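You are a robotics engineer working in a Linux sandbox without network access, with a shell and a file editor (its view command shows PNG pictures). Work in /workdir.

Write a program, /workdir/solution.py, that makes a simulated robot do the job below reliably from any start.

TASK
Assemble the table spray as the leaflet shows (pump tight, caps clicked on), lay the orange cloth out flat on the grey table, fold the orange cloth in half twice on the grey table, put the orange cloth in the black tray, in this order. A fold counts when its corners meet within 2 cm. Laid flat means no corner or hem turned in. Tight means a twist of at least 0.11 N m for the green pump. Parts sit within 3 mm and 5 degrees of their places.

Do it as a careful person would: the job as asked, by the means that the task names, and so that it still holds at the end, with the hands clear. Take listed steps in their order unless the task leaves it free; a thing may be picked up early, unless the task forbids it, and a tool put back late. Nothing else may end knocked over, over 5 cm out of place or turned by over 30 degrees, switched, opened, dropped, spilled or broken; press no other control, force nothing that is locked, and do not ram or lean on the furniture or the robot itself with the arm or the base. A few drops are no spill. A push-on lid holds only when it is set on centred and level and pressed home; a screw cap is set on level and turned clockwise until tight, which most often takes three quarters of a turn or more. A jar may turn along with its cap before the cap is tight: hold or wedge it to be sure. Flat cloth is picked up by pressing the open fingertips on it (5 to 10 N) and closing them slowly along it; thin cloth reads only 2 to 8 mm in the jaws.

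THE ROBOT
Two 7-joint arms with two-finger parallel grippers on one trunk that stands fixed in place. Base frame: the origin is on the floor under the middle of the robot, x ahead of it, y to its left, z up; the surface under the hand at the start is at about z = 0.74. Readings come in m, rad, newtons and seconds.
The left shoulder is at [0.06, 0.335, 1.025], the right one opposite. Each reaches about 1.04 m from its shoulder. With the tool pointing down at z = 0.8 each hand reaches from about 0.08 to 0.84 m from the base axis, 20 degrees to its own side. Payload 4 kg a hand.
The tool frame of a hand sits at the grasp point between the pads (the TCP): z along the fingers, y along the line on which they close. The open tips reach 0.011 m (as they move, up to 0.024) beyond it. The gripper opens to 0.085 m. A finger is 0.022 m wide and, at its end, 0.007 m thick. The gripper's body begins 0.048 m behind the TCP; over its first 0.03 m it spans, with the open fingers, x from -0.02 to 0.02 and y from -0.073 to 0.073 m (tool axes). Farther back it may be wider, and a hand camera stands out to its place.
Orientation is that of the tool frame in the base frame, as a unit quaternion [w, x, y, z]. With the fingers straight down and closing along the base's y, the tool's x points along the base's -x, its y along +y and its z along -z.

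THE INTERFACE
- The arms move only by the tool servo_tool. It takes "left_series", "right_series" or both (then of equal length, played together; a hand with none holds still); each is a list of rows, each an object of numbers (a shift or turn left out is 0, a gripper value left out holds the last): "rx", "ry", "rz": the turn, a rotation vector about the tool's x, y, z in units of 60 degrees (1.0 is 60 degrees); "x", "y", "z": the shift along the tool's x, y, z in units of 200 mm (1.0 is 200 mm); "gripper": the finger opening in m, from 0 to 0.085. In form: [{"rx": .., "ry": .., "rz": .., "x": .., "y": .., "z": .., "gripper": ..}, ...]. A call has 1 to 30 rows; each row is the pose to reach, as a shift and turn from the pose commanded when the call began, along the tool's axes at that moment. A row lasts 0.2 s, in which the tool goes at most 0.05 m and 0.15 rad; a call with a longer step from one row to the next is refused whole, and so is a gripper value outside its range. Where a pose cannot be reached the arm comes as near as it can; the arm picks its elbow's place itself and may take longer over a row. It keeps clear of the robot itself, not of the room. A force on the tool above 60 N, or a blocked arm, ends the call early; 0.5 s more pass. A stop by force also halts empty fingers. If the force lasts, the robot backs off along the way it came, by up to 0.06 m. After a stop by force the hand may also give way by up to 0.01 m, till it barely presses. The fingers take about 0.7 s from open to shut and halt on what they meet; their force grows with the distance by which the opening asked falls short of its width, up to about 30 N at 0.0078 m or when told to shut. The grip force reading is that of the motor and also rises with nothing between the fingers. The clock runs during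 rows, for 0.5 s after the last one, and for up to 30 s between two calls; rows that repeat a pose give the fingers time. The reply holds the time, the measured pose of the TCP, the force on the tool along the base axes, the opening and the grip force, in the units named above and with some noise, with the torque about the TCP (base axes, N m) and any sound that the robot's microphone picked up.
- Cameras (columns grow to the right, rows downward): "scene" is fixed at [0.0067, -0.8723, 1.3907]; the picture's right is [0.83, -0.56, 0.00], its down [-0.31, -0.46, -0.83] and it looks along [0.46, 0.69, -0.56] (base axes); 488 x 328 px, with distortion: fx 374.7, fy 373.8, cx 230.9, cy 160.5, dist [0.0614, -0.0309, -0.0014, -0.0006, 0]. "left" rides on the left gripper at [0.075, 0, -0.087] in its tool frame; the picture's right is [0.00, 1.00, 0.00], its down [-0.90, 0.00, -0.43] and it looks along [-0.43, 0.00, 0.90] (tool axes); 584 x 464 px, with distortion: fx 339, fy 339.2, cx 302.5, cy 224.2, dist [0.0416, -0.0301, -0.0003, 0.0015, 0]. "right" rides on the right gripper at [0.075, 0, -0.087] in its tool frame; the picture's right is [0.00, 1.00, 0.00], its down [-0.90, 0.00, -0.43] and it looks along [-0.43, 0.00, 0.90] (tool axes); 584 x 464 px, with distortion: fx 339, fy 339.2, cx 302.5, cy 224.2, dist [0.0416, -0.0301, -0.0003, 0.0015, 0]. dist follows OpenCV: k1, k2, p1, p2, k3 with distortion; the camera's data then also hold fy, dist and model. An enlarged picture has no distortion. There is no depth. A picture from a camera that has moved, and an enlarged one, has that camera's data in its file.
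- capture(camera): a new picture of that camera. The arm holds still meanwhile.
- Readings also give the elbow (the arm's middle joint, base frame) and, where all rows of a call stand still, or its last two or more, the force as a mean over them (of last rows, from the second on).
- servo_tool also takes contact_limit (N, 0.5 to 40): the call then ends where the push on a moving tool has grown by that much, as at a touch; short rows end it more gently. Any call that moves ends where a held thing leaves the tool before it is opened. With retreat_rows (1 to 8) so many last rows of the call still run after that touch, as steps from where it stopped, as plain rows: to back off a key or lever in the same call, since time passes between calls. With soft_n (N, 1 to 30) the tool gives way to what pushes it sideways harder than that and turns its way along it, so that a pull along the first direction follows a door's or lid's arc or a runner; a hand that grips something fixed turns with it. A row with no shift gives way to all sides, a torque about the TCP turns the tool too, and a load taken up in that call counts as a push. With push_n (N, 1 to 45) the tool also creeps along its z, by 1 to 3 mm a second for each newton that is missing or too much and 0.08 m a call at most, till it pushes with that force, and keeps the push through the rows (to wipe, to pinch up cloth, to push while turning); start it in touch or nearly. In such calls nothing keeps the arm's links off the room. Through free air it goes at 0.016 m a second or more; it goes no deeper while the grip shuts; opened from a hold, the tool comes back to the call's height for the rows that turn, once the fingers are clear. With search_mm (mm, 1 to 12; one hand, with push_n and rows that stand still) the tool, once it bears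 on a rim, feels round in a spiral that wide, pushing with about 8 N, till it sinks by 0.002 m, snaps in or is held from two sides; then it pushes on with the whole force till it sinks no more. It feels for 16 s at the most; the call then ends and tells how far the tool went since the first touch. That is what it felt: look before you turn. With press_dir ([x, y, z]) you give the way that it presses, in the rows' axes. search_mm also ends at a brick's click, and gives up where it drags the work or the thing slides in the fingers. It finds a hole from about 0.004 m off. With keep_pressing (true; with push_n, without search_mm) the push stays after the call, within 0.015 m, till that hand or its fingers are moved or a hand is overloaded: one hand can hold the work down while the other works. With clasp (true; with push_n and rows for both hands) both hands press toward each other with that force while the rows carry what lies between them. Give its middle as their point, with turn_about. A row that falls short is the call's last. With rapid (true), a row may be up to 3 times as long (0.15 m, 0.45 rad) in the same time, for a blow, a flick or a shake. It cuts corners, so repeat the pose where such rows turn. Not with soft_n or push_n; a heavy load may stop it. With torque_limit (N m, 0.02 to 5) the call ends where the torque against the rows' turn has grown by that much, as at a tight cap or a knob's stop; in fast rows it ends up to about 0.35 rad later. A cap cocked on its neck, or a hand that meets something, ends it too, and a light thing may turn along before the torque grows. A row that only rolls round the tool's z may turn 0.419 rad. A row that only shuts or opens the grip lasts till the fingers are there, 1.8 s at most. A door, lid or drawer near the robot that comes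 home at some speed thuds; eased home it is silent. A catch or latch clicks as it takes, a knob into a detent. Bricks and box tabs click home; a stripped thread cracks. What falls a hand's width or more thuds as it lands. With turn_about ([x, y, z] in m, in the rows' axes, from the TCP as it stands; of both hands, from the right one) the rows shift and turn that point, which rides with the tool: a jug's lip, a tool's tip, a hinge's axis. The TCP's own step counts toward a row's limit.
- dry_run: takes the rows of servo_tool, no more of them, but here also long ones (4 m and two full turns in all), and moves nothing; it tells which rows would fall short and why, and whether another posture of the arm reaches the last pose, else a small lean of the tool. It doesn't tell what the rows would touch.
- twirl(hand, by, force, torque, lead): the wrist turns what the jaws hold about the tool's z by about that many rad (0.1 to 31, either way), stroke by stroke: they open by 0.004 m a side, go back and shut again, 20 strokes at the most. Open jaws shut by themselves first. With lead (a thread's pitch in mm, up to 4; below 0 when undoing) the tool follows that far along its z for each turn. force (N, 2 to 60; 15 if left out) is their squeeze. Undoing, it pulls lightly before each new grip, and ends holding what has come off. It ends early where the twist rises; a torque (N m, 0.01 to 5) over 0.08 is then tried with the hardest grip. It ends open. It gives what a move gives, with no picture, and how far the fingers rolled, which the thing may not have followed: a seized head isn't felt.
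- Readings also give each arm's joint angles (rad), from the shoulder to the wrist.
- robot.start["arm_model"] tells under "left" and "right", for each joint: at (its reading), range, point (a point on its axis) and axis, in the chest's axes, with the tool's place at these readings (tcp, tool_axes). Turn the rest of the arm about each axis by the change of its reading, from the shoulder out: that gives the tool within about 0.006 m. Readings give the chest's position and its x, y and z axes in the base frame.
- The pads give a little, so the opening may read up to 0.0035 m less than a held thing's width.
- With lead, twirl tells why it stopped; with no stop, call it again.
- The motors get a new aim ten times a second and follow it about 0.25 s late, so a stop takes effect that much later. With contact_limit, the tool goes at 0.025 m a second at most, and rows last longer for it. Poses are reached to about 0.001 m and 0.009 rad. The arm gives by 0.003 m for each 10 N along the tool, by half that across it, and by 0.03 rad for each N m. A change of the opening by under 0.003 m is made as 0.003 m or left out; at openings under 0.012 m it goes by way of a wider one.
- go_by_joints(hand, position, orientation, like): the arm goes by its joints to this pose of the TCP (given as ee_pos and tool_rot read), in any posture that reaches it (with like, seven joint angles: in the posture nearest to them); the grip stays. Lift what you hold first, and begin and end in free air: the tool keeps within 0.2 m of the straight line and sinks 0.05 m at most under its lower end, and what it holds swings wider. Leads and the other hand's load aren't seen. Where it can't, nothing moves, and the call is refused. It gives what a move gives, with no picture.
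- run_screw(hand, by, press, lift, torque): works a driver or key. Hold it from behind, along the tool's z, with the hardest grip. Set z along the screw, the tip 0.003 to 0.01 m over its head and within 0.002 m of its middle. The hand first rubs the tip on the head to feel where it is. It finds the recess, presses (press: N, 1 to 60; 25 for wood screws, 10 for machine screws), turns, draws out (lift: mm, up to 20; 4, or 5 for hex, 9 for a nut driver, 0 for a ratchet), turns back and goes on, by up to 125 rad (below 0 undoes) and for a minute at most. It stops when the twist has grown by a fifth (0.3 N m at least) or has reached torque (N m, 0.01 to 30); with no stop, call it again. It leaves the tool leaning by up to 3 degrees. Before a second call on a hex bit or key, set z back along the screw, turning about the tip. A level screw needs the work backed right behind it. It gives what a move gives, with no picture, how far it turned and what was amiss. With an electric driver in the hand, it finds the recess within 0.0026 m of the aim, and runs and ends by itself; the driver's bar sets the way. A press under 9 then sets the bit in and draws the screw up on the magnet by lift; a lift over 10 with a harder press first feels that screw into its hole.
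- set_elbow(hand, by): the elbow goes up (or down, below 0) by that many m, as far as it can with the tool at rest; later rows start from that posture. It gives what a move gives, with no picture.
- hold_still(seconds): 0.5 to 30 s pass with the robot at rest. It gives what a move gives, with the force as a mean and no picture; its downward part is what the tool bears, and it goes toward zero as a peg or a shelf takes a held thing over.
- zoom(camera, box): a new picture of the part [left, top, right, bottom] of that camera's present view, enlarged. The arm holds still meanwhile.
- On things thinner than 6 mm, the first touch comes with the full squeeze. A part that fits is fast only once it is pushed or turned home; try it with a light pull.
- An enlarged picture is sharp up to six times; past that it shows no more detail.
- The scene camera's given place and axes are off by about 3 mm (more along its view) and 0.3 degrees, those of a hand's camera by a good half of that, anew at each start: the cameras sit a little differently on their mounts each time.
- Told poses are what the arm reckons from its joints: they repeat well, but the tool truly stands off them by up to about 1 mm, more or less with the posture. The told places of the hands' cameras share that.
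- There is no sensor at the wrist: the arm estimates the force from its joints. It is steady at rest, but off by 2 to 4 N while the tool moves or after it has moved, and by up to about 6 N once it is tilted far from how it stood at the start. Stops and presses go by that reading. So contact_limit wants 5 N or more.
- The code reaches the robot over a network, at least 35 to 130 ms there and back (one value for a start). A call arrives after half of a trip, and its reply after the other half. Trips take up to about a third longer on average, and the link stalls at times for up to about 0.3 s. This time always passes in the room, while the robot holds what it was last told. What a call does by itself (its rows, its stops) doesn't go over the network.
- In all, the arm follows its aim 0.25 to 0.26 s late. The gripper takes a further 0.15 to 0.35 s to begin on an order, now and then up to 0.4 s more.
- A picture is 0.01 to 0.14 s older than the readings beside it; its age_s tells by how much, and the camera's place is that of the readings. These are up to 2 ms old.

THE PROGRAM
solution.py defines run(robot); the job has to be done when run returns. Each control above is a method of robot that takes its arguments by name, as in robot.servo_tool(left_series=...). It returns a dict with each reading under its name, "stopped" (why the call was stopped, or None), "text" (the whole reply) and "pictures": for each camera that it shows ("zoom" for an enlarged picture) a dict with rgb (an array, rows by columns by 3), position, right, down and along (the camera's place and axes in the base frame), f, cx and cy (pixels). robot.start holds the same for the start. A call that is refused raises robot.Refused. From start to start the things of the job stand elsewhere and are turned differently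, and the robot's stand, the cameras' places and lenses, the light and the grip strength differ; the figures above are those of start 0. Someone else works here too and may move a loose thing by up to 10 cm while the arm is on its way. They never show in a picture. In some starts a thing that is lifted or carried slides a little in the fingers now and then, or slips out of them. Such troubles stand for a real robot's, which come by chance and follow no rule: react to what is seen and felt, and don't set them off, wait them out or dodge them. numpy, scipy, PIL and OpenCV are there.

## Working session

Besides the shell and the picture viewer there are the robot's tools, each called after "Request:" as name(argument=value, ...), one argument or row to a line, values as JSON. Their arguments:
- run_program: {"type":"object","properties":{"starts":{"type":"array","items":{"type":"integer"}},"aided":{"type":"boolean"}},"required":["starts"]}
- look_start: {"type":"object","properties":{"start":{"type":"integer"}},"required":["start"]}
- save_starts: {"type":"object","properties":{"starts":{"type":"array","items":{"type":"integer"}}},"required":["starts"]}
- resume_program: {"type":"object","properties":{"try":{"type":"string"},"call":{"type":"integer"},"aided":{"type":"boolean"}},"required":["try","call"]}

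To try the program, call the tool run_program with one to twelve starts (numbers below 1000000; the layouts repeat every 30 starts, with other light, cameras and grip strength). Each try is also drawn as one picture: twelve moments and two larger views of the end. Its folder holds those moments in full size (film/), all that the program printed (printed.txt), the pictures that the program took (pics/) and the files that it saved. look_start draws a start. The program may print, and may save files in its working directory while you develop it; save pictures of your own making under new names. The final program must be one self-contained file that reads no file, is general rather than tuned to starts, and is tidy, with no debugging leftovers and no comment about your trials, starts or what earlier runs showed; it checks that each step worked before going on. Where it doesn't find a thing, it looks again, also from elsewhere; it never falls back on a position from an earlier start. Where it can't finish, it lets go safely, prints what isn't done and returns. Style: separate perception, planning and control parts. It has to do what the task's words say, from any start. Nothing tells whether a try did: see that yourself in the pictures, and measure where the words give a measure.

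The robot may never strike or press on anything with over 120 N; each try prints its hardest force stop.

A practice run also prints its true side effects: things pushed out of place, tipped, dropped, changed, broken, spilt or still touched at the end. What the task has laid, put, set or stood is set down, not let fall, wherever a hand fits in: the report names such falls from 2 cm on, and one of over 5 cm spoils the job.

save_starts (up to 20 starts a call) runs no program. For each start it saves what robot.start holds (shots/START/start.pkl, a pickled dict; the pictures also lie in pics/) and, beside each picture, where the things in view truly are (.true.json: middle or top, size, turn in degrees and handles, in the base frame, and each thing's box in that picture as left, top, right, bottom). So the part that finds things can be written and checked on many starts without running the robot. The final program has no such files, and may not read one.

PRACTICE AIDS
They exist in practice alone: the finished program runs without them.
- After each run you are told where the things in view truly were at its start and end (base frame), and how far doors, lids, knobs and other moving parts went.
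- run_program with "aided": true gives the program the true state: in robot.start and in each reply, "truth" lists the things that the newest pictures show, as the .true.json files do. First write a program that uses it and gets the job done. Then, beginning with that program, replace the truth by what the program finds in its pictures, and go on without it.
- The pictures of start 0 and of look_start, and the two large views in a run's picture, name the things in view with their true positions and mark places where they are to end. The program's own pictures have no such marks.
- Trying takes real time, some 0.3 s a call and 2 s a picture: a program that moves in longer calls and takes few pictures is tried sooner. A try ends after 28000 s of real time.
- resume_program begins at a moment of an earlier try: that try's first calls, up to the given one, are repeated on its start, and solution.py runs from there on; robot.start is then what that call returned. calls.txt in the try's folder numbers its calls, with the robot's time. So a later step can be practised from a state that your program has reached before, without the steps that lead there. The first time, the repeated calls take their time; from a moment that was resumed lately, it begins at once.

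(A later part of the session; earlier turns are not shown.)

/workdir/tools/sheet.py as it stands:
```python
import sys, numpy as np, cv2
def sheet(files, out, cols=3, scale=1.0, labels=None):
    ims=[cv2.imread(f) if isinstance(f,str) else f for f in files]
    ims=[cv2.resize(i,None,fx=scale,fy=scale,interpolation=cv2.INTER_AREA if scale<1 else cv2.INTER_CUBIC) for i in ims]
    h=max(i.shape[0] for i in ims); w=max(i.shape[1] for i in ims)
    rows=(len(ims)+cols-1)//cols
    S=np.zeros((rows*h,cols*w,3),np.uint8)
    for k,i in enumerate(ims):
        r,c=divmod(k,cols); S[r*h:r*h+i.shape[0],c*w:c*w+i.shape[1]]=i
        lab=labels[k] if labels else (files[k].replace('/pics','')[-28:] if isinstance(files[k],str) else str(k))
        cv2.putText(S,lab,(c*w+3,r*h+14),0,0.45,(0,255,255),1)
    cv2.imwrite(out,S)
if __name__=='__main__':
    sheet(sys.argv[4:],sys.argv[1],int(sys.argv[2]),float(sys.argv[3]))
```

View /workdir/v/a.png

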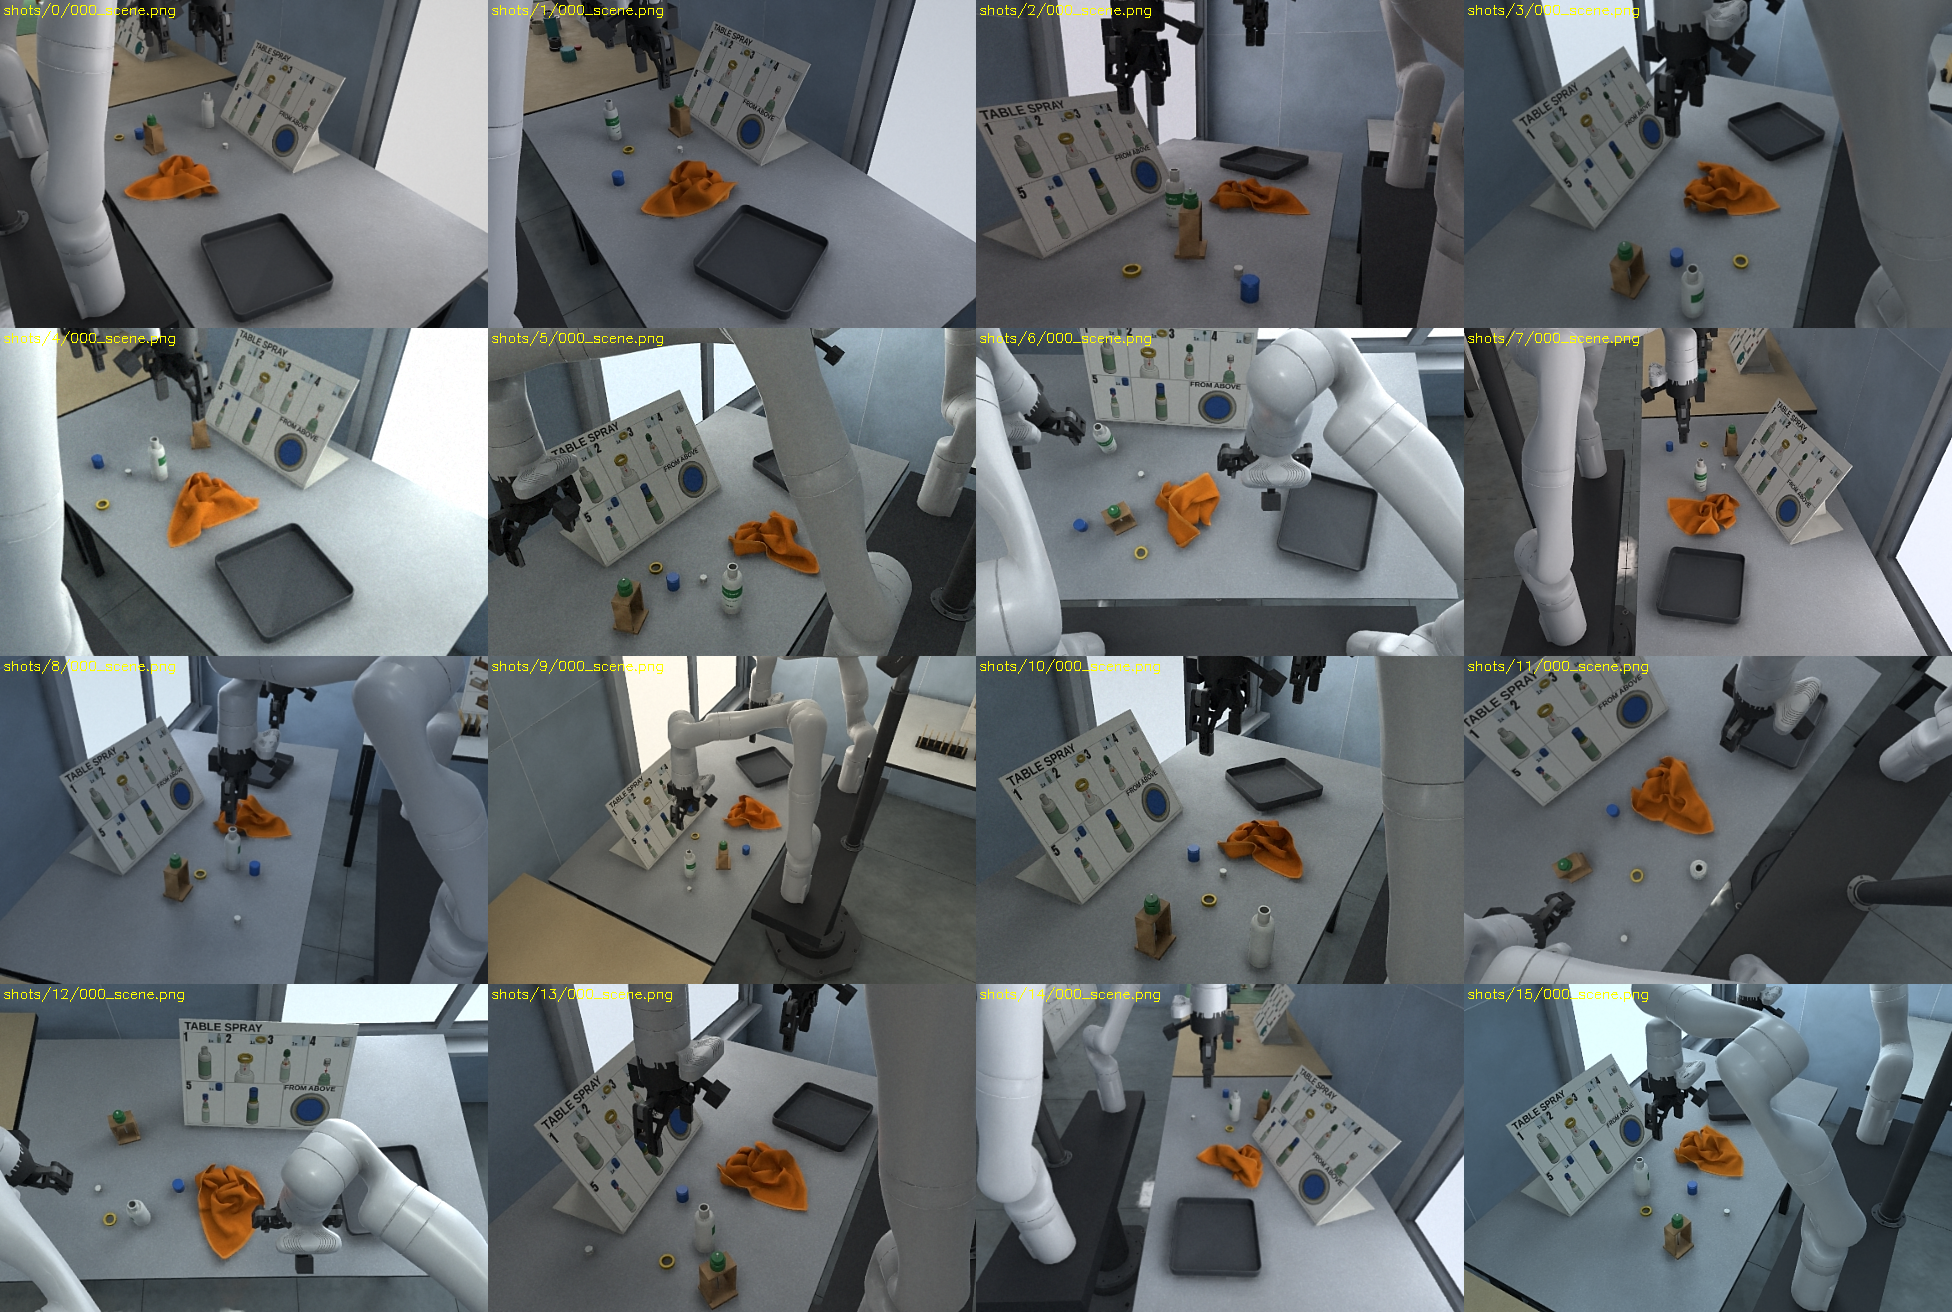

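View /workdir/v/b.png

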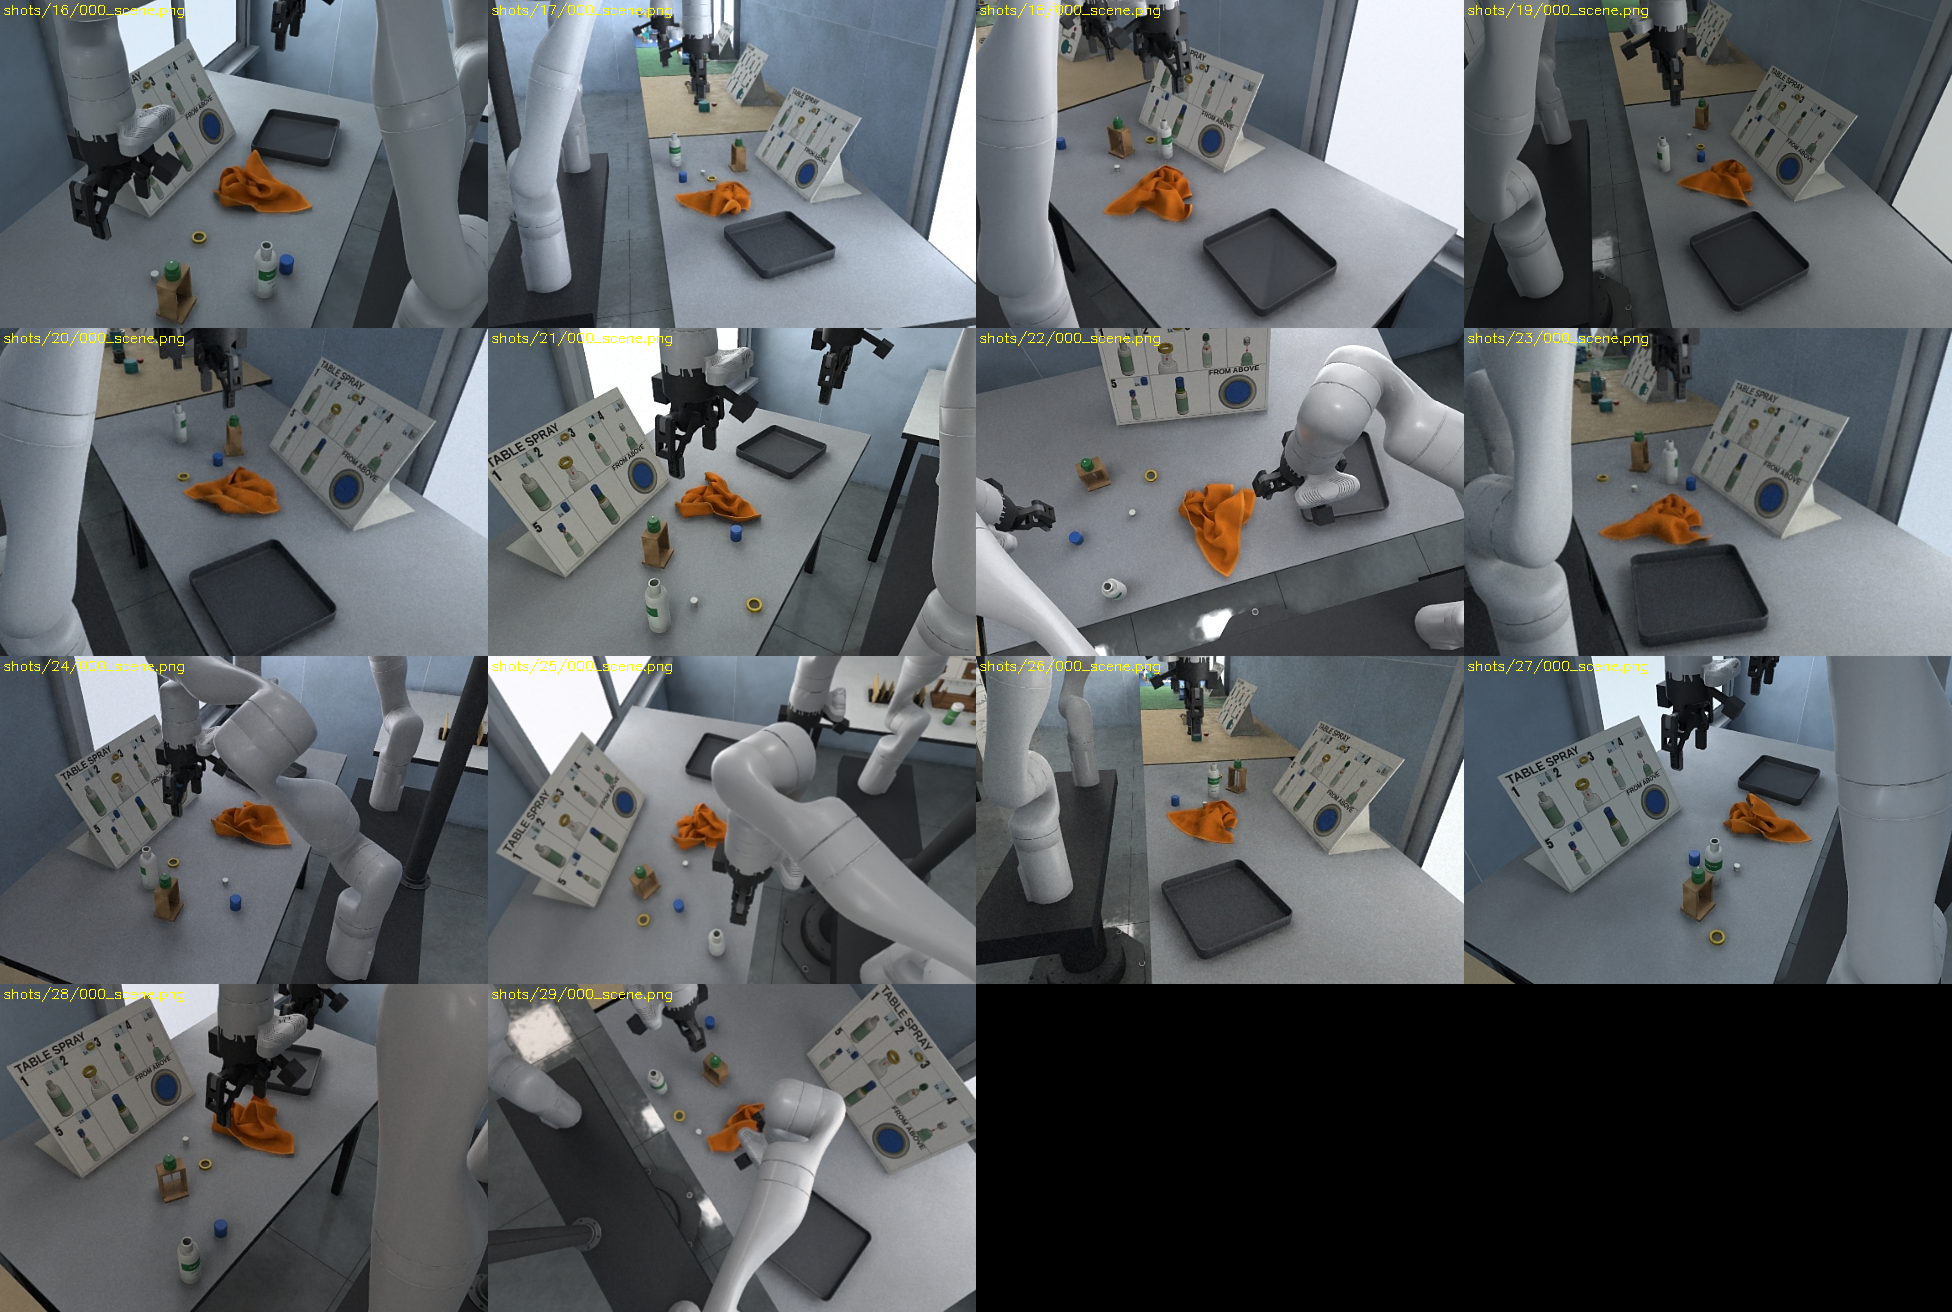

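```bash
cd /workdir; cat > tools/xlib.py <<'E'
import numpy as np, cv2, pickle, time
from scipy.spatial.transform import Rotation as Rot, Slerp
def quat2R(q): return Rot.from_quat([q[1],q[2],q[3],q[0]]).as_matrix()
def R2quat(R):
    q=Rot.from_matrix(R).as_quat(); return [float(q[3]),float(q[0]),float(q[1]),float(q[2])]
DOWN=np.diag([-1.,1,-1])
def Rz(a): return Rot.from_euler('z',a,degrees=True).as_matrix()
def Ry(a): return Rot.from_euler('y',a,degrees=True).as_matrix()
def Rx(a): return Rot.from_euler('x',a,degrees=True).as_matrix()
def down(yaw=0,pitch=0): return Rz(yaw)@Ry(-pitch)@DOWN
class X:
    def __init__(s,robot):
        s.r=robot; s.st=robot.start; s.n=0
        s.truth={}
        s.upd(robot.start)
    def upd(s,rep):
        s.st={**s.st,**rep}
        tr=rep.get('truth')
        if tr:
            for t in (tr['things'] if isinstance(tr,dict) else tr): s.truth[t['name']]=t
        return rep
    def pose(s,h): return np.array(s.st[h+'_ee_pos']),quat2R(s.st[h+'_tool_rot'])
    def rows(s,h,poses,grip=None):
        p0,R0=s.pose(h); out=[]
        for k,(p,R) in enumerate(poses):
            d=R0.T@(p-p0)/0.2; w=Rot.from_matrix(R0.T@R).as_rotvec()/(np.pi/3)
            r=dict(x=d[0],y=d[1],z=d[2],rx=w[0],ry=w[1],rz=w[2])
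            if grip is not None: r['gripper']=grip
            out.append({a:float(b) for a,b in r.items()})
        return out
    def path(s,h,p,R,step=0.045,astep=0.14,n=None):
        p0,R0=s.pose(h); p=np.array(p,float)
        if R is None: R=R0
        w=Rot.from_matrix(R0.T@R).as_rotvec()
        if n is None: n=max(1,int(np.ceil(max(np.linalg.norm(p-p0)/step,np.linalg.norm(w)/astep))))
        return [(p0+(p-p0)*k/n,R0@Rot.from_rotvec(w*k/n).as_matrix()) for k in range(1,n+1)]
    def move(s,h,p,R=None,grip=None,step=0.045,astep=0.14,hold=0,**kw):
        if R is None: R=s.pose(h)[1]
        while True:
            P=s.path(h,p,R,step,astep); P+=[P[-1]]*hold
            rep=s.upd(s.r.servo_tool(**{h+'_series':s.rows(h,P[:30],grip)},**kw))
            if len(P)<=30 or rep['stopped']: break
        q,Q=s.pose(h)
        print(f"move {h} -> {np.round(p,4)} err {np.round((q-p)*1000,1)} ang {np.degrees(np.linalg.norm(Rot.from_matrix(Q.T@R).as_rotvec())):.1f} F {rep[h+'_wrist_force']} open {rep[h+'_opening']} stop {rep['stopped']} t {rep['time_s']}")
        return rep
    def grip(s,h,g,n=1):
        rep=s.upd(s.r.servo_tool(**{h+'_series':[{'gripper':g}]*n}))
        print('grip',h,g,rep[h+'_opening'],rep[h+'_finger_force'],rep['stopped']); return rep
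    def cap(s,c,name=None):
        rep=s.upd(s.r.capture(camera=c)); pic=rep['pictures'][c]
        if name: pickle.dump((pic,rep.get('truth')),open(name+'.pkl','wb'))
        return pic
    def zoom(s,c,box,name=None):
        rep=s.upd(s.r.zoom(camera=c,box=[int(b) for b in box])); pic=rep['pictures']['zoom']
        if name: pickle.dump((pic,rep.get('truth')),open(name+'.pkl','wb'))
        return pic
def project(pic,P):
    P=np.atleast_2d(P)-pic['position']; z=P@pic['along']; x=P@pic['right']/z; y=P@pic['down']/z
    if pic.get('dist') is not None:
        k1,k2,p1,p2,k3=pic['dist']; r2=x*x+y*y; g=1+k1*r2+k2*r2**2+k3*r2**3
        x,y=x*g+2*p1*x*y+p2*(r2+2*x*x),y*g+p1*(r2+2*y*y)+2*p2*x*y
    return np.c_[pic['f']*x+pic['cx'],pic.get('fy',pic['f'])*y+pic['cy']]
CAMP=np.array([0.075,0,-0.087]); CAMA=np.array([-0.4318,0,0.902])
def view_pose(target,R,dist): return np.array(target)-R@(CAMP+CAMA*dist)
E
cat > tools/e1.py <<'E'
def run(robot):
    x=X(robot); print(robot.start.keys()); print(robot.start['truth'])
    T=x.truth
    L=np.array(T['leaflet']['centre'])
    R=down(0,35)
    rep=x.move('right',[0.40,-0.03,1.0],R); print(rep['text']); print(rep.keys(), rep['pictures'].keys())
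    pic=x.cap('right')
    uv=project(pic,L)[0]; print(uv)
    for dx in (-1,0,1):
        z=x.zoom('right',[uv[0]+dx*110-80,uv[1]-110,uv[0]+dx*110+80,uv[1]+110])
    print({k:(v.shape if k=='rgb' else v) for k,v in z.items()})
    x.move('right',[0.40,-0.3,1.1],down())
    for n in ['white mister bottle','yellow neck ring','green pump','spray button','blue cover']:
        c=np.array(T[n]['centre']); 
        if n in('white mister bottle','green pump'): c[2]=0.84
        for R in (down(0,-10),down(-60,25)):
            p=view_pose(c,R,0.27); p[2]=max(p[2],0.93)
            x.move('left',p,R)
            pic=x.cap('left'); uv=project(pic,c)[0]; w=60 if c[2]>0.8 else 35
            x.zoom('left',[uv[0]-w,uv[1]-w,uv[0]+w,uv[1]+w])
E
cat tools/xlib.py tools/e1.py > solution.py
```

```text
(no output)
```

Request:
run_program(
  starts=[0],
  aided=true,
)

```text
start 0: the program ran to its end; ended at 31 s after 36 calls; force stops 0; side effects: none; picture: runs/003_start0/film.png
truly, at the start (base frame, m): white mister bottle middle [0.606, 0.162, 0.803], turned 129.0 degrees; yellow neck ring middle [0.31, 0.251, 0.744], turned -175.0 degrees; green pump middle [0.382, 0.122, 0.809], turned -86.0 degrees; spray button middle [0.574, 0.002, 0.748], turned -99.0 degrees; blue cover middle [0.37, 0.218, 0.756], turned -163.0 degrees; orange cloth middle [0.363, -0.079, 0.756], its own corners [[0.446, -0.025, 0.745], [0.416, -0.119, 0.743], [0.431, -0.186, 0.744], [0.214, -0.052, 0.76]], 33% lying open; grey table top [0.53, -0.11, 0.74], turned -90.0 degrees; cloth tray top [0.375, -0.45, 0.744], turned -102.0 degrees; pump stand middle [0.382, 0.122, 0.786], turned -86.0 degrees; leaflet middle [0.764, -0.021, 0.873], turned -92.0 degrees
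truly, at the end (base frame, m): white mister bottle middle [0.606, 0.162, 0.803], turned 129.0 degrees; yellow neck ring middle [0.31, 0.251, 0.744], turned -175.0 degrees; green pump middle [0.382, 0.122, 0.809], turned -86.0 degrees; spray button middle [0.574, 0.002, 0.748], turned -99.0 degrees; blue cover middle [0.37, 0.218, 0.756], turned -163.0 degrees; orange cloth middle [0.363, -0.079, 0.756], its own corners [[0.446, -0.025, 0.745], [0.416, -0.119, 0.743], [0.431, -0.186, 0.744], [0.214, -0.052, 0.76]], 33% lying open; grey table top [0.53, -0.11, 0.74], turned -90.0 degrees; cloth tray top [0.375, -0.45, 0.744], turned -102.0 degrees; pump stand middle [0.382, 0.122, 0.786], turned -86.0 degrees; black tray middle [0.375, -0.45, 0.755], turned -102.0 degrees
204, 1.381, 2.491]
left_elbow: [0.194, 0.3389, 1.424]
right_ee_pos: [0.4003, -0.0301, 1.0002]
right_tool_rot: [0.302, 0.0, 0.953, 0.001]
right_wrist_force: [-0.4, 1.8, -1.2]
right_torque: [0.04, -0.3, 0.09]
right_opening: 0.0853
right_finger_force: 0.1
right_joint angles: [0.808, 0.223, -0.314, 1.981, 0.864, 0.848, 1.477]
right_elbow: [0.1269, -0.268, 1.436]
right joints allow a turn about the tool's z of: [4.712, -1.571]
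chest position: [-0.0001, 0.0, 1.0249]
chest axes: [[1.0, 0.0, 0.0], [0.0, 1.0, -0.0001], [0.0, 0.0001, 1.0]]
dict_keys(['stopped', 'text', 'time_s', 'left_ee_pos', 'left_tool_rot', 'left_wrist_force', 'left_torque', 'left_opening', 'left_finger_force', 'left_joint angles', 'left_elbow', 'right_ee_pos', 'right_tool_rot', 'right_wrist_force', 'right_torque', 'right_opening', 'right_finger_force', 'right_joint angles', 'right_elbow', "right joints allow a turn about the tool's z of", 'chest position', 'chest axes', 'truth', 'pictures']) dict_keys([])
[309.3813855  291.33585594]
{'position': array([ 0.2889, -0.0315,  1.029 ]), 'right': array([1.7e-03, 1.0e+00, 9.0e-04]), 'down': array([ 0.4904, -0.0015,  0.8715]), 'along': array([ 0.8715, -0.0011, -0.4904]), 'f': 717.6, 'cx': 48.6, 'cy': 91.2, 'age_s': 0.045, 'rgb': (462, 584, 3)}
move right -> [ 0.4 -0.3  1.1] err [-0.8 -0.3  1.4] ang 0.4 F [-0.3, 0.7, -0.9] open 0.0853 stop None t 4.5
move left -> [0.5922 0.162  1.0014] err [ 0.2  0.2 -0.2] ang 0.3 F [-0.9, -0.1, 0.7] open 0.0853 stop None t 5.8
move left -> [0.5541 0.2519 0.9643] err [-0.4 -1.1  0. ] ang 0.2 F [0.0, 2.0, 0.9] open 0.0853 stop None t 9.4
move left -> [0.2962 0.251  0.93  ] err [-0.5  1.5 -0.6] ang 0.4 F [0.2, -0.9, 0.4] open 0.0853 stop None t 11.9
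move left -> [0.2581 0.3409 0.93  ] err [ 0.8 -0.6 -0.5] ang 0.5 F [0.0, 1.8, 0.8] open 0.0853 stop None t 14.3
move left -> [0.3682 0.122  1.0014] err [ 1.4 -0.6 -0.9] ang 0.9 F [-1.2, -0.1, 0.2] open 0.0853 stop None t 16.8
move left -> [0.3301 0.2119 0.9643] err [-0.3  0.7 -1. ] ang 0.6 F [-0.4, 0.2, 0.6] open 0.0853 stop None t 19.3
move left -> [0.5602 0.002  0.93  ] err [0.4 0.5 0.6] ang 0.4 F [-1.5, -0.2, 0.3] open 0.0853 stop None t 22.6
move left -> [0.5221 0.0919 0.93  ] err [-0.1  0.4 -0.1] ang 0.2 F [0.3, 0.0, 2.1] open 0.0853 stop None t 25.0
move left -> [0.3562 0.218  0.93  ] err [ 0.4 -0.7  0.8] ang 0.3 F [0.8, -1.8, -0.3] open 0.0853 stop None t 28.3
move left -> [0.3181 0.3079 0.93  ] err [-0.3  0.4 -0.2] ang 0.4 F [-0.2, 0.6, 0.7] open 0.0853 stop None t 30.8
```

```bash
cd /workdir; ls runs/003_start0 runs/003_start0/*/; cat runs/003_start0/calls.txt | head -20; head -c 2500 runs/003_start0/printed.txt
```

```text
runs/003_start0:
calls.txt
film
film.png
pics
printed.txt
solution.py

runs/003_start0/film/:
00_0s.png
01_6s.png
02_6s.png
03_12s.png
04_12s.png
05_19s.png
06_19s.png
07_25s.png
08_25s.png
09_31s.png
10_31s.png
11_31s.png

runs/003_start0/pics/:
000_left.json
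000_left.png
000_right.json
000_right.png
000_scene.json
000_scene.png
002_right.json
002_right.png
003_zoom.json
003_zoom.png
004_zoom.json
004_zoom.png
005_zoom.json
005_zoom.png
009_left.json
009_left.png
010_zoom.json
010_zoom.png
012_left.json
012_left.png
013_zoom.json
013_zoom.png
016_left.json
016_left.png
017_zoom.json
017_zoom.png
019_left.json
019_left.png
020_zoom.json
020_zoom.png
022_left.json
022_left.png
023_zoom.json
023_zoom.png
026_left.json
026_left.png
027_zoom.json
027_zoom.png
029_left.json
029_left.png
030_zoom.json
030_zoom.png
033_left.json
033_left.png
034_zoom.json
034_zoom.png
036_left.json
036_left.png
037_zoom.json
037_zoom.png
040_left.json
040_left.png
041_zoom.json
041_zoom.png
1 1.9 s servo_tool
2 1.9 s capture
3 2.0 s zoom
4 2.1 s zoom
5 2.1 s zoom
6 4.5 s servo_tool
7 5.8 s servo_tool
8 5.9 s capture
9 5.9 s zoom
10 9.4 s servo_tool
11 9.5 s capture
12 9.5 s zoom
13 11.9 s servo_tool
14 11.9 s capture
15 12.0 s zoom
16 14.3 s servo_tool
17 14.4 s capture
18 14.4 s zoom
19 16.8 s servo_tool
20 16.8 s capture
dict_keys(['stopped', 'text', 'time_s', 'left_ee_pos', 'left_tool_rot', 'left_wrist_force', 'left_torque', 'left_opening', 'left_finger_force', 'left_joint angles', 'left_elbow', 'right_ee_pos', 'right_tool_rot', 'right_wrist_force', 'right_torque', 'right_opening', 'right_finger_force', 'right_joint angles', 'right_elbow', 'chest position', 'chest axes', 'truth', 'pictures', 'arm_model'])
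[{'name': 'white mister bottle', 'centre': [0.606, 0.162, 0.803], 'size': [0.042, 0.042, 0.127], 'yaw': 129.0, 'tilt': 0, 'foot_top_z': [0.74, 0.867]}, {'name': 'yellow neck ring', 'centre': [0.31, 0.251, 0.744], 'size': [0.032, 0.032, 0.009], 'yaw': -175.0, 'tilt': 0, 'foot_top_z': [0.74, 0.749]}, {'name': 'green pump', 'centre': [0.382, 0.122, 0.809], 'size': [0.029, 0.029, 0.118], 'yaw': -86.0, 'tilt': 0, 'foot_top_z': [0.75, 0.868]}, {'name': 'spray button', 'centre': [0.574, 0.002, 0.748], 'size': [0.016, 0.016, 0.017], 'yaw': -99.0, 'tilt': 0, 'foot_top_z': [0.74, 0.757]}, {'name': 'blue cover', 'centre': [0.37, 0.218, 0.756], 'size': [0.029, 0.029, 0.033], 'yaw': -163.0, 'tilt': 0, 'foot_top_z': [0.74, 0.773]}, {'name': 'orange cloth', 'centre': [0.363, -0.079, 0.756], 'corners': [[0.216, -0.059, 0.75], [0.425, -0.191, 0.753], [0.446, -0.025, 0.745], [0.396, 0.018, 0.75]], 'top_z': 0.787, 'own_corners': [[0.446, -0.025, 0.745], [0.416, -0.119, 0.743], [0.431, -0.186, 0.744], [0.214, -0.052, 0.76]], 'lies_open': 0.33}, {'name': 'grey table', 'top': [0.53, -0.11, 0.74], 'size': [1.2, 0.68], 'yaw': -90.0}, {'name': 'cloth tray', 'top': [0.375, -0.45, 0.744], 'size': [0.214, 0.214], 'yaw': -102.0}, {'name': 'pump stand', 'centre': [0.382, 0.122, 0.786], 'size': [0.06, 0.056, 0.092], 'yaw': -86.0, 'tilt': 0, 'foot_top_z': [0.74, 0.832]}, {'name': 'leaflet', 'centre': [0.764, -0.021, 0.873], 'size': [0.42, 0.193, 0.265], 'yaw': -92.0, 'tilt': 0, 'foot_top_z': [0.74, 1.005]}]
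move right -> [ 0.4  -0.03  1.  ] err [ 0.3 -0.1  0.2] ang 0.2 F [-0.4, 1.8, -1.2] open 0.0853 stop None t 1.9
time_s: 1.9
left_ee_pos: [0.4358, 0.1471, 1.0558]
left_tool_rot: [0.0, 0.0, 1.0, 0.0]
left_wrist_force: [0.1, -0.3, 0.8]
left_torque: [0.02, -0.02, 0.03]
left_opening: 0.0853
left_finger_force: 0.2
left_joint angles: [-0.017, 0.333, -0.656, 1.497, 0.204, 1.381, 2.491]
left_elbow: [0.194, 0.3389, 1.424]
right_ee_pos: [0.4003, -0.0301, 1.0002]
right_tool_rot: [0.302, 0.0, 0.953, 0.001]
right_wrist_force: [-0.4, 1.8, -1.2]
right_torque: [0.04, -0.3, 0.09]
right_opening: 0.0853
right_finger_for
```

```bash
cd /workdir; P=runs/003_start0/pics; python3 tools/sheet.py v/a.png 2 1 $P/002_right.png $P/003_zoom.png $P/004_zoom.png $P/005_zoom.png; python3 tools/sheet.py v/b.png 4 0.8 $(ls $P/0[1-4]*_zoom.png)
```

```text
(no output)
```

View /workdir/v/a.png

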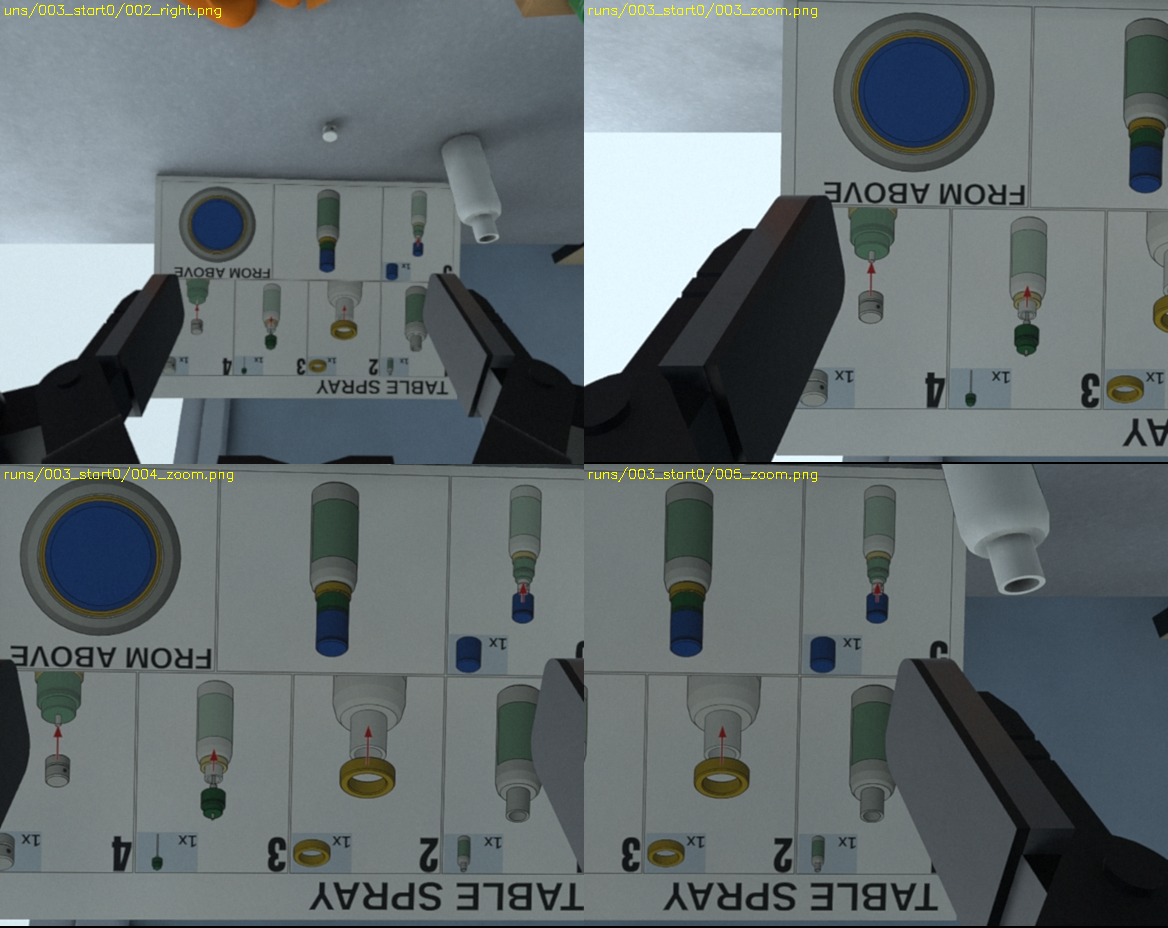

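View /workdir/v/b.png

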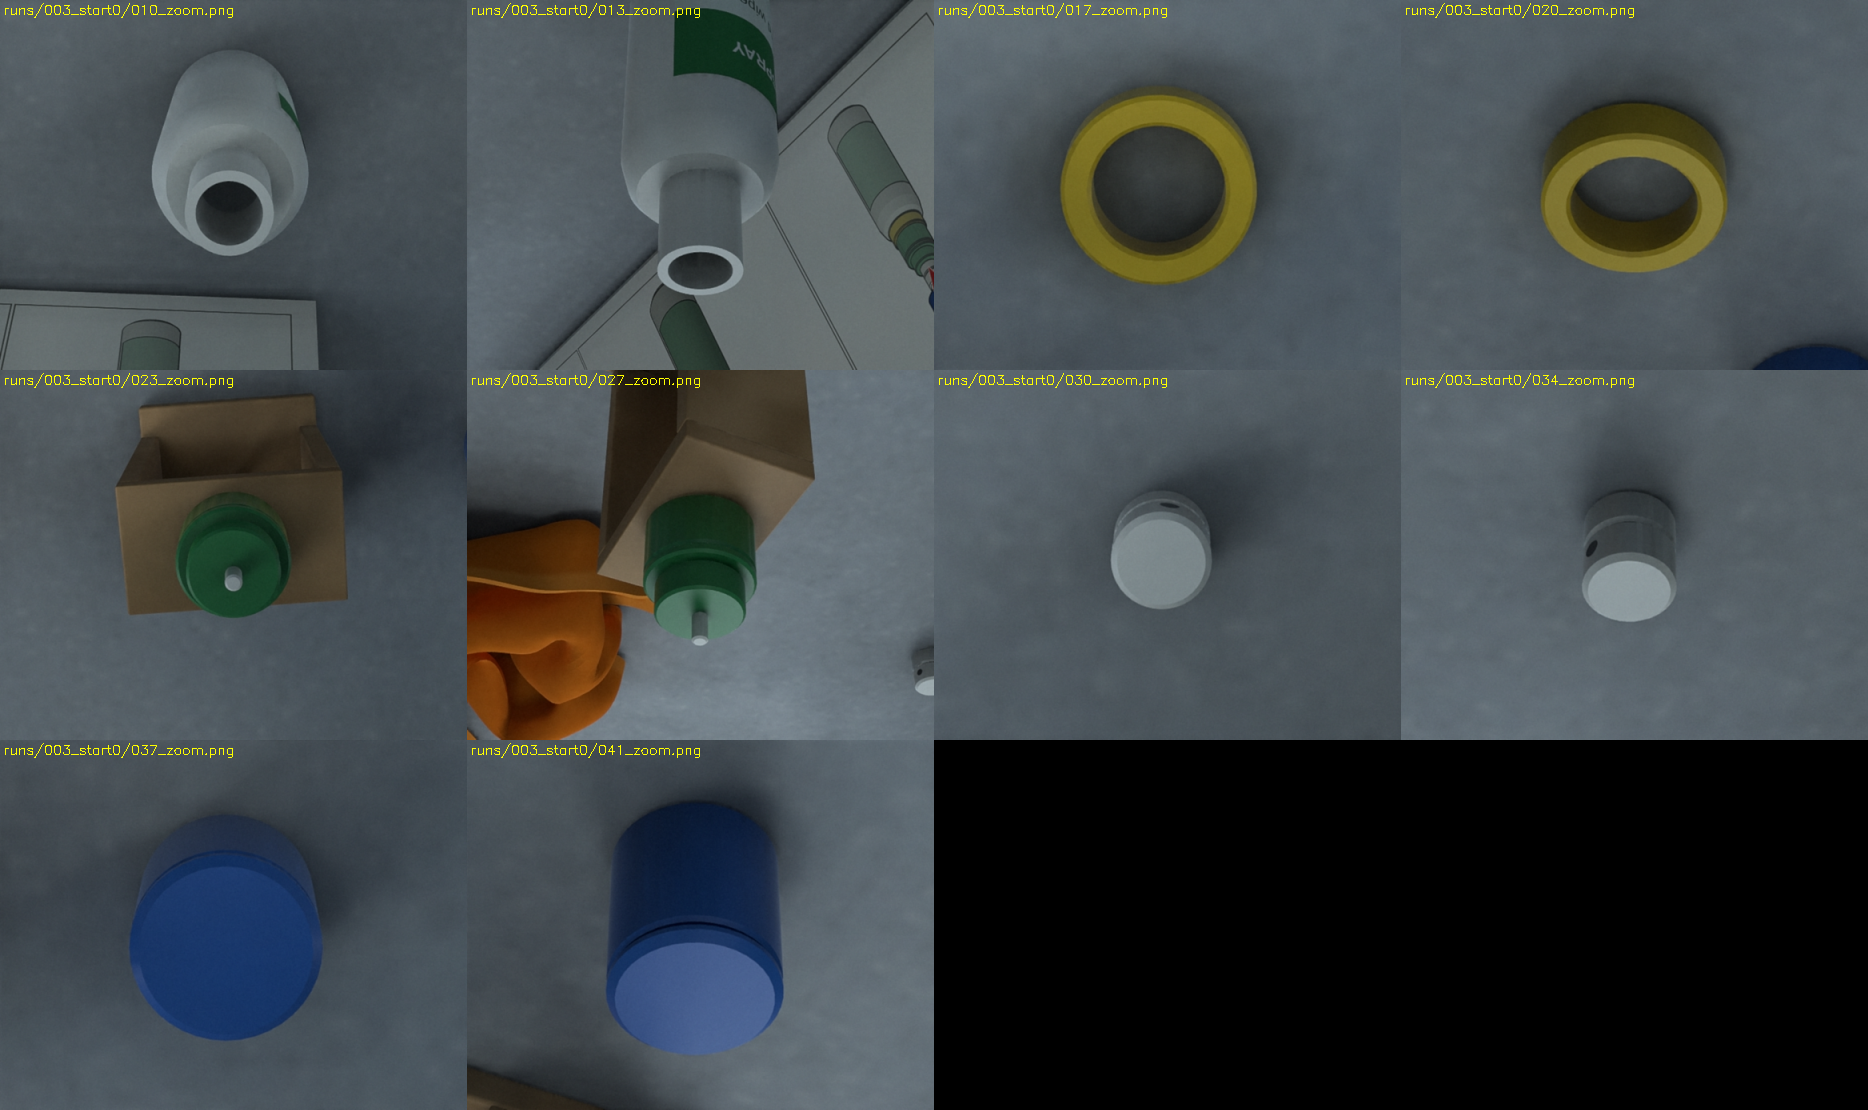

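```bash
cd /workdir; cat > tools/c0.py <<'E'
import sys; sys.path.insert(0,'tools')
from xlib import *; import json; from sheet import sheet
ims=[]
for s in range(30):
    d=pickle.load(open(f'shots/{s}/start.pkl','rb'))
    t=[t for t in json.load(open(f'shots/{s}/pics/000_scene.true.json'))['things'] if t['name']=='orange cloth'][0]
    C=np.array(t['own_corners']); c=np.array(t['centre'])
    print(s,np.round([np.linalg.norm(C[i]-C[(i+1)%4]) for i in range(4)],3),np.round([np.linalg.norm(C[i]-C[i+2]) for i in range(2)],3),C[:,2],t['top_z'], d['left_ee_pos'],d['right_ee_pos'])
    best=None
    for cam in ('left','right'):
        pic=d['pictures'][cam]
        g=np.mgrid[0:360,0:360]; P=np.c_[c[0]+0.16-g[0].ravel()/1000,c[1]+0.18-g[1].ravel()/1000,np.full(360*360,0.75)]
        uv=project(pic,P).astype(np.float32).reshape(360,360,2)
        im=cv2.remap(pic['rgb'][...,::-1].copy(),uv[...,0],uv[...,1],cv2.INTER_CUBIC)
        sc=((im[...,2].astype(int)-im[...,0])>40).sum()
        if best is None or sc>best[0]: best=(sc,im)
    im=best[1]
    for k,p in enumerate(C): 
        q=(int((c[1]+0.18-p[1])*1000),int((c[0]+0.16-p[0])*1000)); cv2.circle(im,q,3,(0,255,0),1); cv2.putText(im,str(k),q,0,0.5,(255,255,0),1)
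    ims.append(im)
sheet(ims,'v/a.png',6,0.9)
E
python3 tools/c0.py
```

```text
0 [0.099 0.069 0.256 0.234] [0.162 0.213] [0.745 0.743 0.744 0.76 ] 0.787 [0.4357, 0.1471, 1.056] [0.4301, -0.1626, 1.122]
1 [0.096 0.056 0.259 0.24 ] [0.127 0.211] [0.751 0.741 0.758 0.754] 0.79 [0.4827, 0.2486, 1.0714] [0.4534, -0.0777, 1.107]
2 [0.1   0.07  0.256 0.249] [0.165 0.221] [0.745 0.743 0.741 0.741] 0.787 [0.5101, 0.3114, 1.0326] [0.4459, -0.1134, 1.1265]
3 [0.112 0.08  0.276 0.236] [0.191 0.243] [0.745 0.741 0.744 0.746] 0.792 [0.4111, 0.2063, 1.1302] [0.4416, -0.1293, 1.0994]
4 [0.102 0.072 0.267 0.26 ] [0.159 0.219] [0.753 0.741 0.742 0.741] 0.79 [0.436, 0.1458, 1.0697] [0.4083, -0.2112, 1.1283]
5 [0.095 0.066 0.248 0.239] [0.161 0.226] [0.748 0.743 0.743 0.753] 0.797 [0.5073, 0.541, 1.0516] [0.3759, -0.0153, 1.1165]
6 [0.106 0.052 0.173 0.175] [0.096 0.124] [0.746 0.741 0.741 0.785] 0.793 [0.4386, 0.3209, 1.1255] [0.3729, -0.048, 1.1348]
7 [0.118 0.066 0.194 0.248] [0.139 0.238] [0.75  0.741 0.784 0.752] 0.791 [0.4682, 0.4678, 1.1005] [0.3736, -0.0389, 1.137]
8 [0.092 0.055 0.247 0.245] [0.142 0.218] [0.745 0.741 0.744 0.746] 0.79 [0.4998, 0.2126, 1.0536] [0.4977, -0.2167, 1.0399]
9 [0.106 0.05  0.232 0.249] [0.127 0.2  ] [0.746 0.741 0.775 0.747] 0.784 [0.375, 0.5025, 1.1259] [0.3764, 0.0041, 1.1246]
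10 [0.106 0.014 0.226 0.23 ] [0.098 0.216] [0.746 0.741 0.741 0.753] 0.816 [0.4343, 0.1503, 1.1282] [0.4177, -0.1904, 1.1059]
11 [0.093 0.032 0.243 0.238] [0.101 0.213] [0.753 0.741 0.747 0.757] 0.796 [0.4201, 0.4487, 1.141] [0.375, -0.0307, 1.126]
12 [0.091 0.035 0.216 0.246] [0.068 0.24 ] [0.756 0.743 0.753 0.764] 0.79 [0.4339, 0.4533, 1.1211] [0.3763, 0.0125, 1.0646]
13 [0.103 0.049 0.259 0.255] [0.133 0.219] [0.752 0.741 0.747 0.745] 0.79 [0.4512, 0.3031, 1.0832] [0.3727, -0.0462, 1.1044]
14 [0.101 0.027 0.229 0.23 ] [0.077 0.221] [0.75  0.741 0.742 0.754] 0.807 [0.4787, 0.3815, 1.0397] [0.447, -0.1076, 1.1148]
15 [0.098 0.069 0.28  0.247] [0.163 0.238] [0.748 0.742 0.742 0.746] 0.787 [0.4577, 0.2939, 1.0782] [0.4437, -0.1204, 1.0891]
16 [0.094 0.076 0.253 0.249] [0.167 0.22 ] [0.748 0.743 0.741 0.745] 0.79 [0.4872, 0.4594, 1.0467] [0.45, -0.0937, 1.1067]
17 [0.105 0.055 0.206 0.246] [0.116 0.248] [0.746 0.741 0.774 0.748] 0.798 [0.388, 0.2469, 1.1361] [0.4473, -0.1073, 1.1216]
18 [0.098 0.086 0.231 0.255] [0.176 0.218] [0.751 0.741 0.782 0.742] 0.794 [0.5027, 0.2063, 1.0488] [0.4115, -0.2062, 1.1303]
19 [0.101 0.064 0.257 0.246] [0.162 0.225] [0.748 0.741 0.744 0.742] 0.787 [0.436, 0.1457, 1.0662] [0.4075, -0.2124, 1.1296]
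20 [0.116 0.051 0.268 0.22 ] [0.157 0.224] [0.743 0.741 0.749 0.744] 0.785 [0.488, 0.2391, 1.0385] [0.4512, -0.0883, 1.0843]
21 [0.101 0.032 0.238 0.241] [0.131 0.223] [0.746 0.744 0.741 0.762] 0.796 [0.4759, 0.3911, 1.1101] [0.376, 0.0048, 1.0899]
22 [0.095 0.081 0.242 0.247] [0.173 0.215] [0.745 0.741 0.741 0.749] 0.789 [0.4289, 0.4571, 1.1166] [0.3751, -0.0145, 1.133]
23 [0.1   0.062 0.263 0.249] [0.161 0.243] [0.746 0.744 0.759 0.745] 0.791 [0.4885, 0.3935, 1.0915] [0.3751, -0.0285, 1.074]
24 [0.103 0.078 0.262 0.268] [0.167 0.217] [0.757 0.741 0.741 0.747] 0.794 [0.4464, 0.3104, 1.072] [0.4548, -0.0672, 1.0361]
25 [0.096 0.051 0.194 0.246] [0.105 0.241] [0.753 0.743 0.763 0.751] 0.794 [0.4252, 0.3396, 1.1222] [0.3738, -0.0421, 1.103]
26 [0.104 0.083 0.271 0.237] [0.186 0.235] [0.747 0.741 0.745 0.752] 0.795 [0.4129, 0.203, 1.1121] [0.4174, -0.1925, 1.0823]
27 [0.099 0.063 0.253 0.253] [0.152 0.216] [0.745 0.744 0.741 0.743] 0.787 [0.4374, 0.1414, 1.0854] [0.4193, -0.1887, 1.1211]
28 [0.086 0.068 0.243 0.254] [0.146 0.241] [0.759 0.742 0.774 0.751] 0.792 [0.4126, 0.2031, 1.1179] [0.5225, -0.1482, 1.0375]
29 [0.101 0.044 0.239 0.196] [0.122 0.196] [0.753 0.741 0.741 0.741] 0.796 [0.4131, 0.2024, 1.1214] [0.4507, -0.0914, 1.0447]
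```

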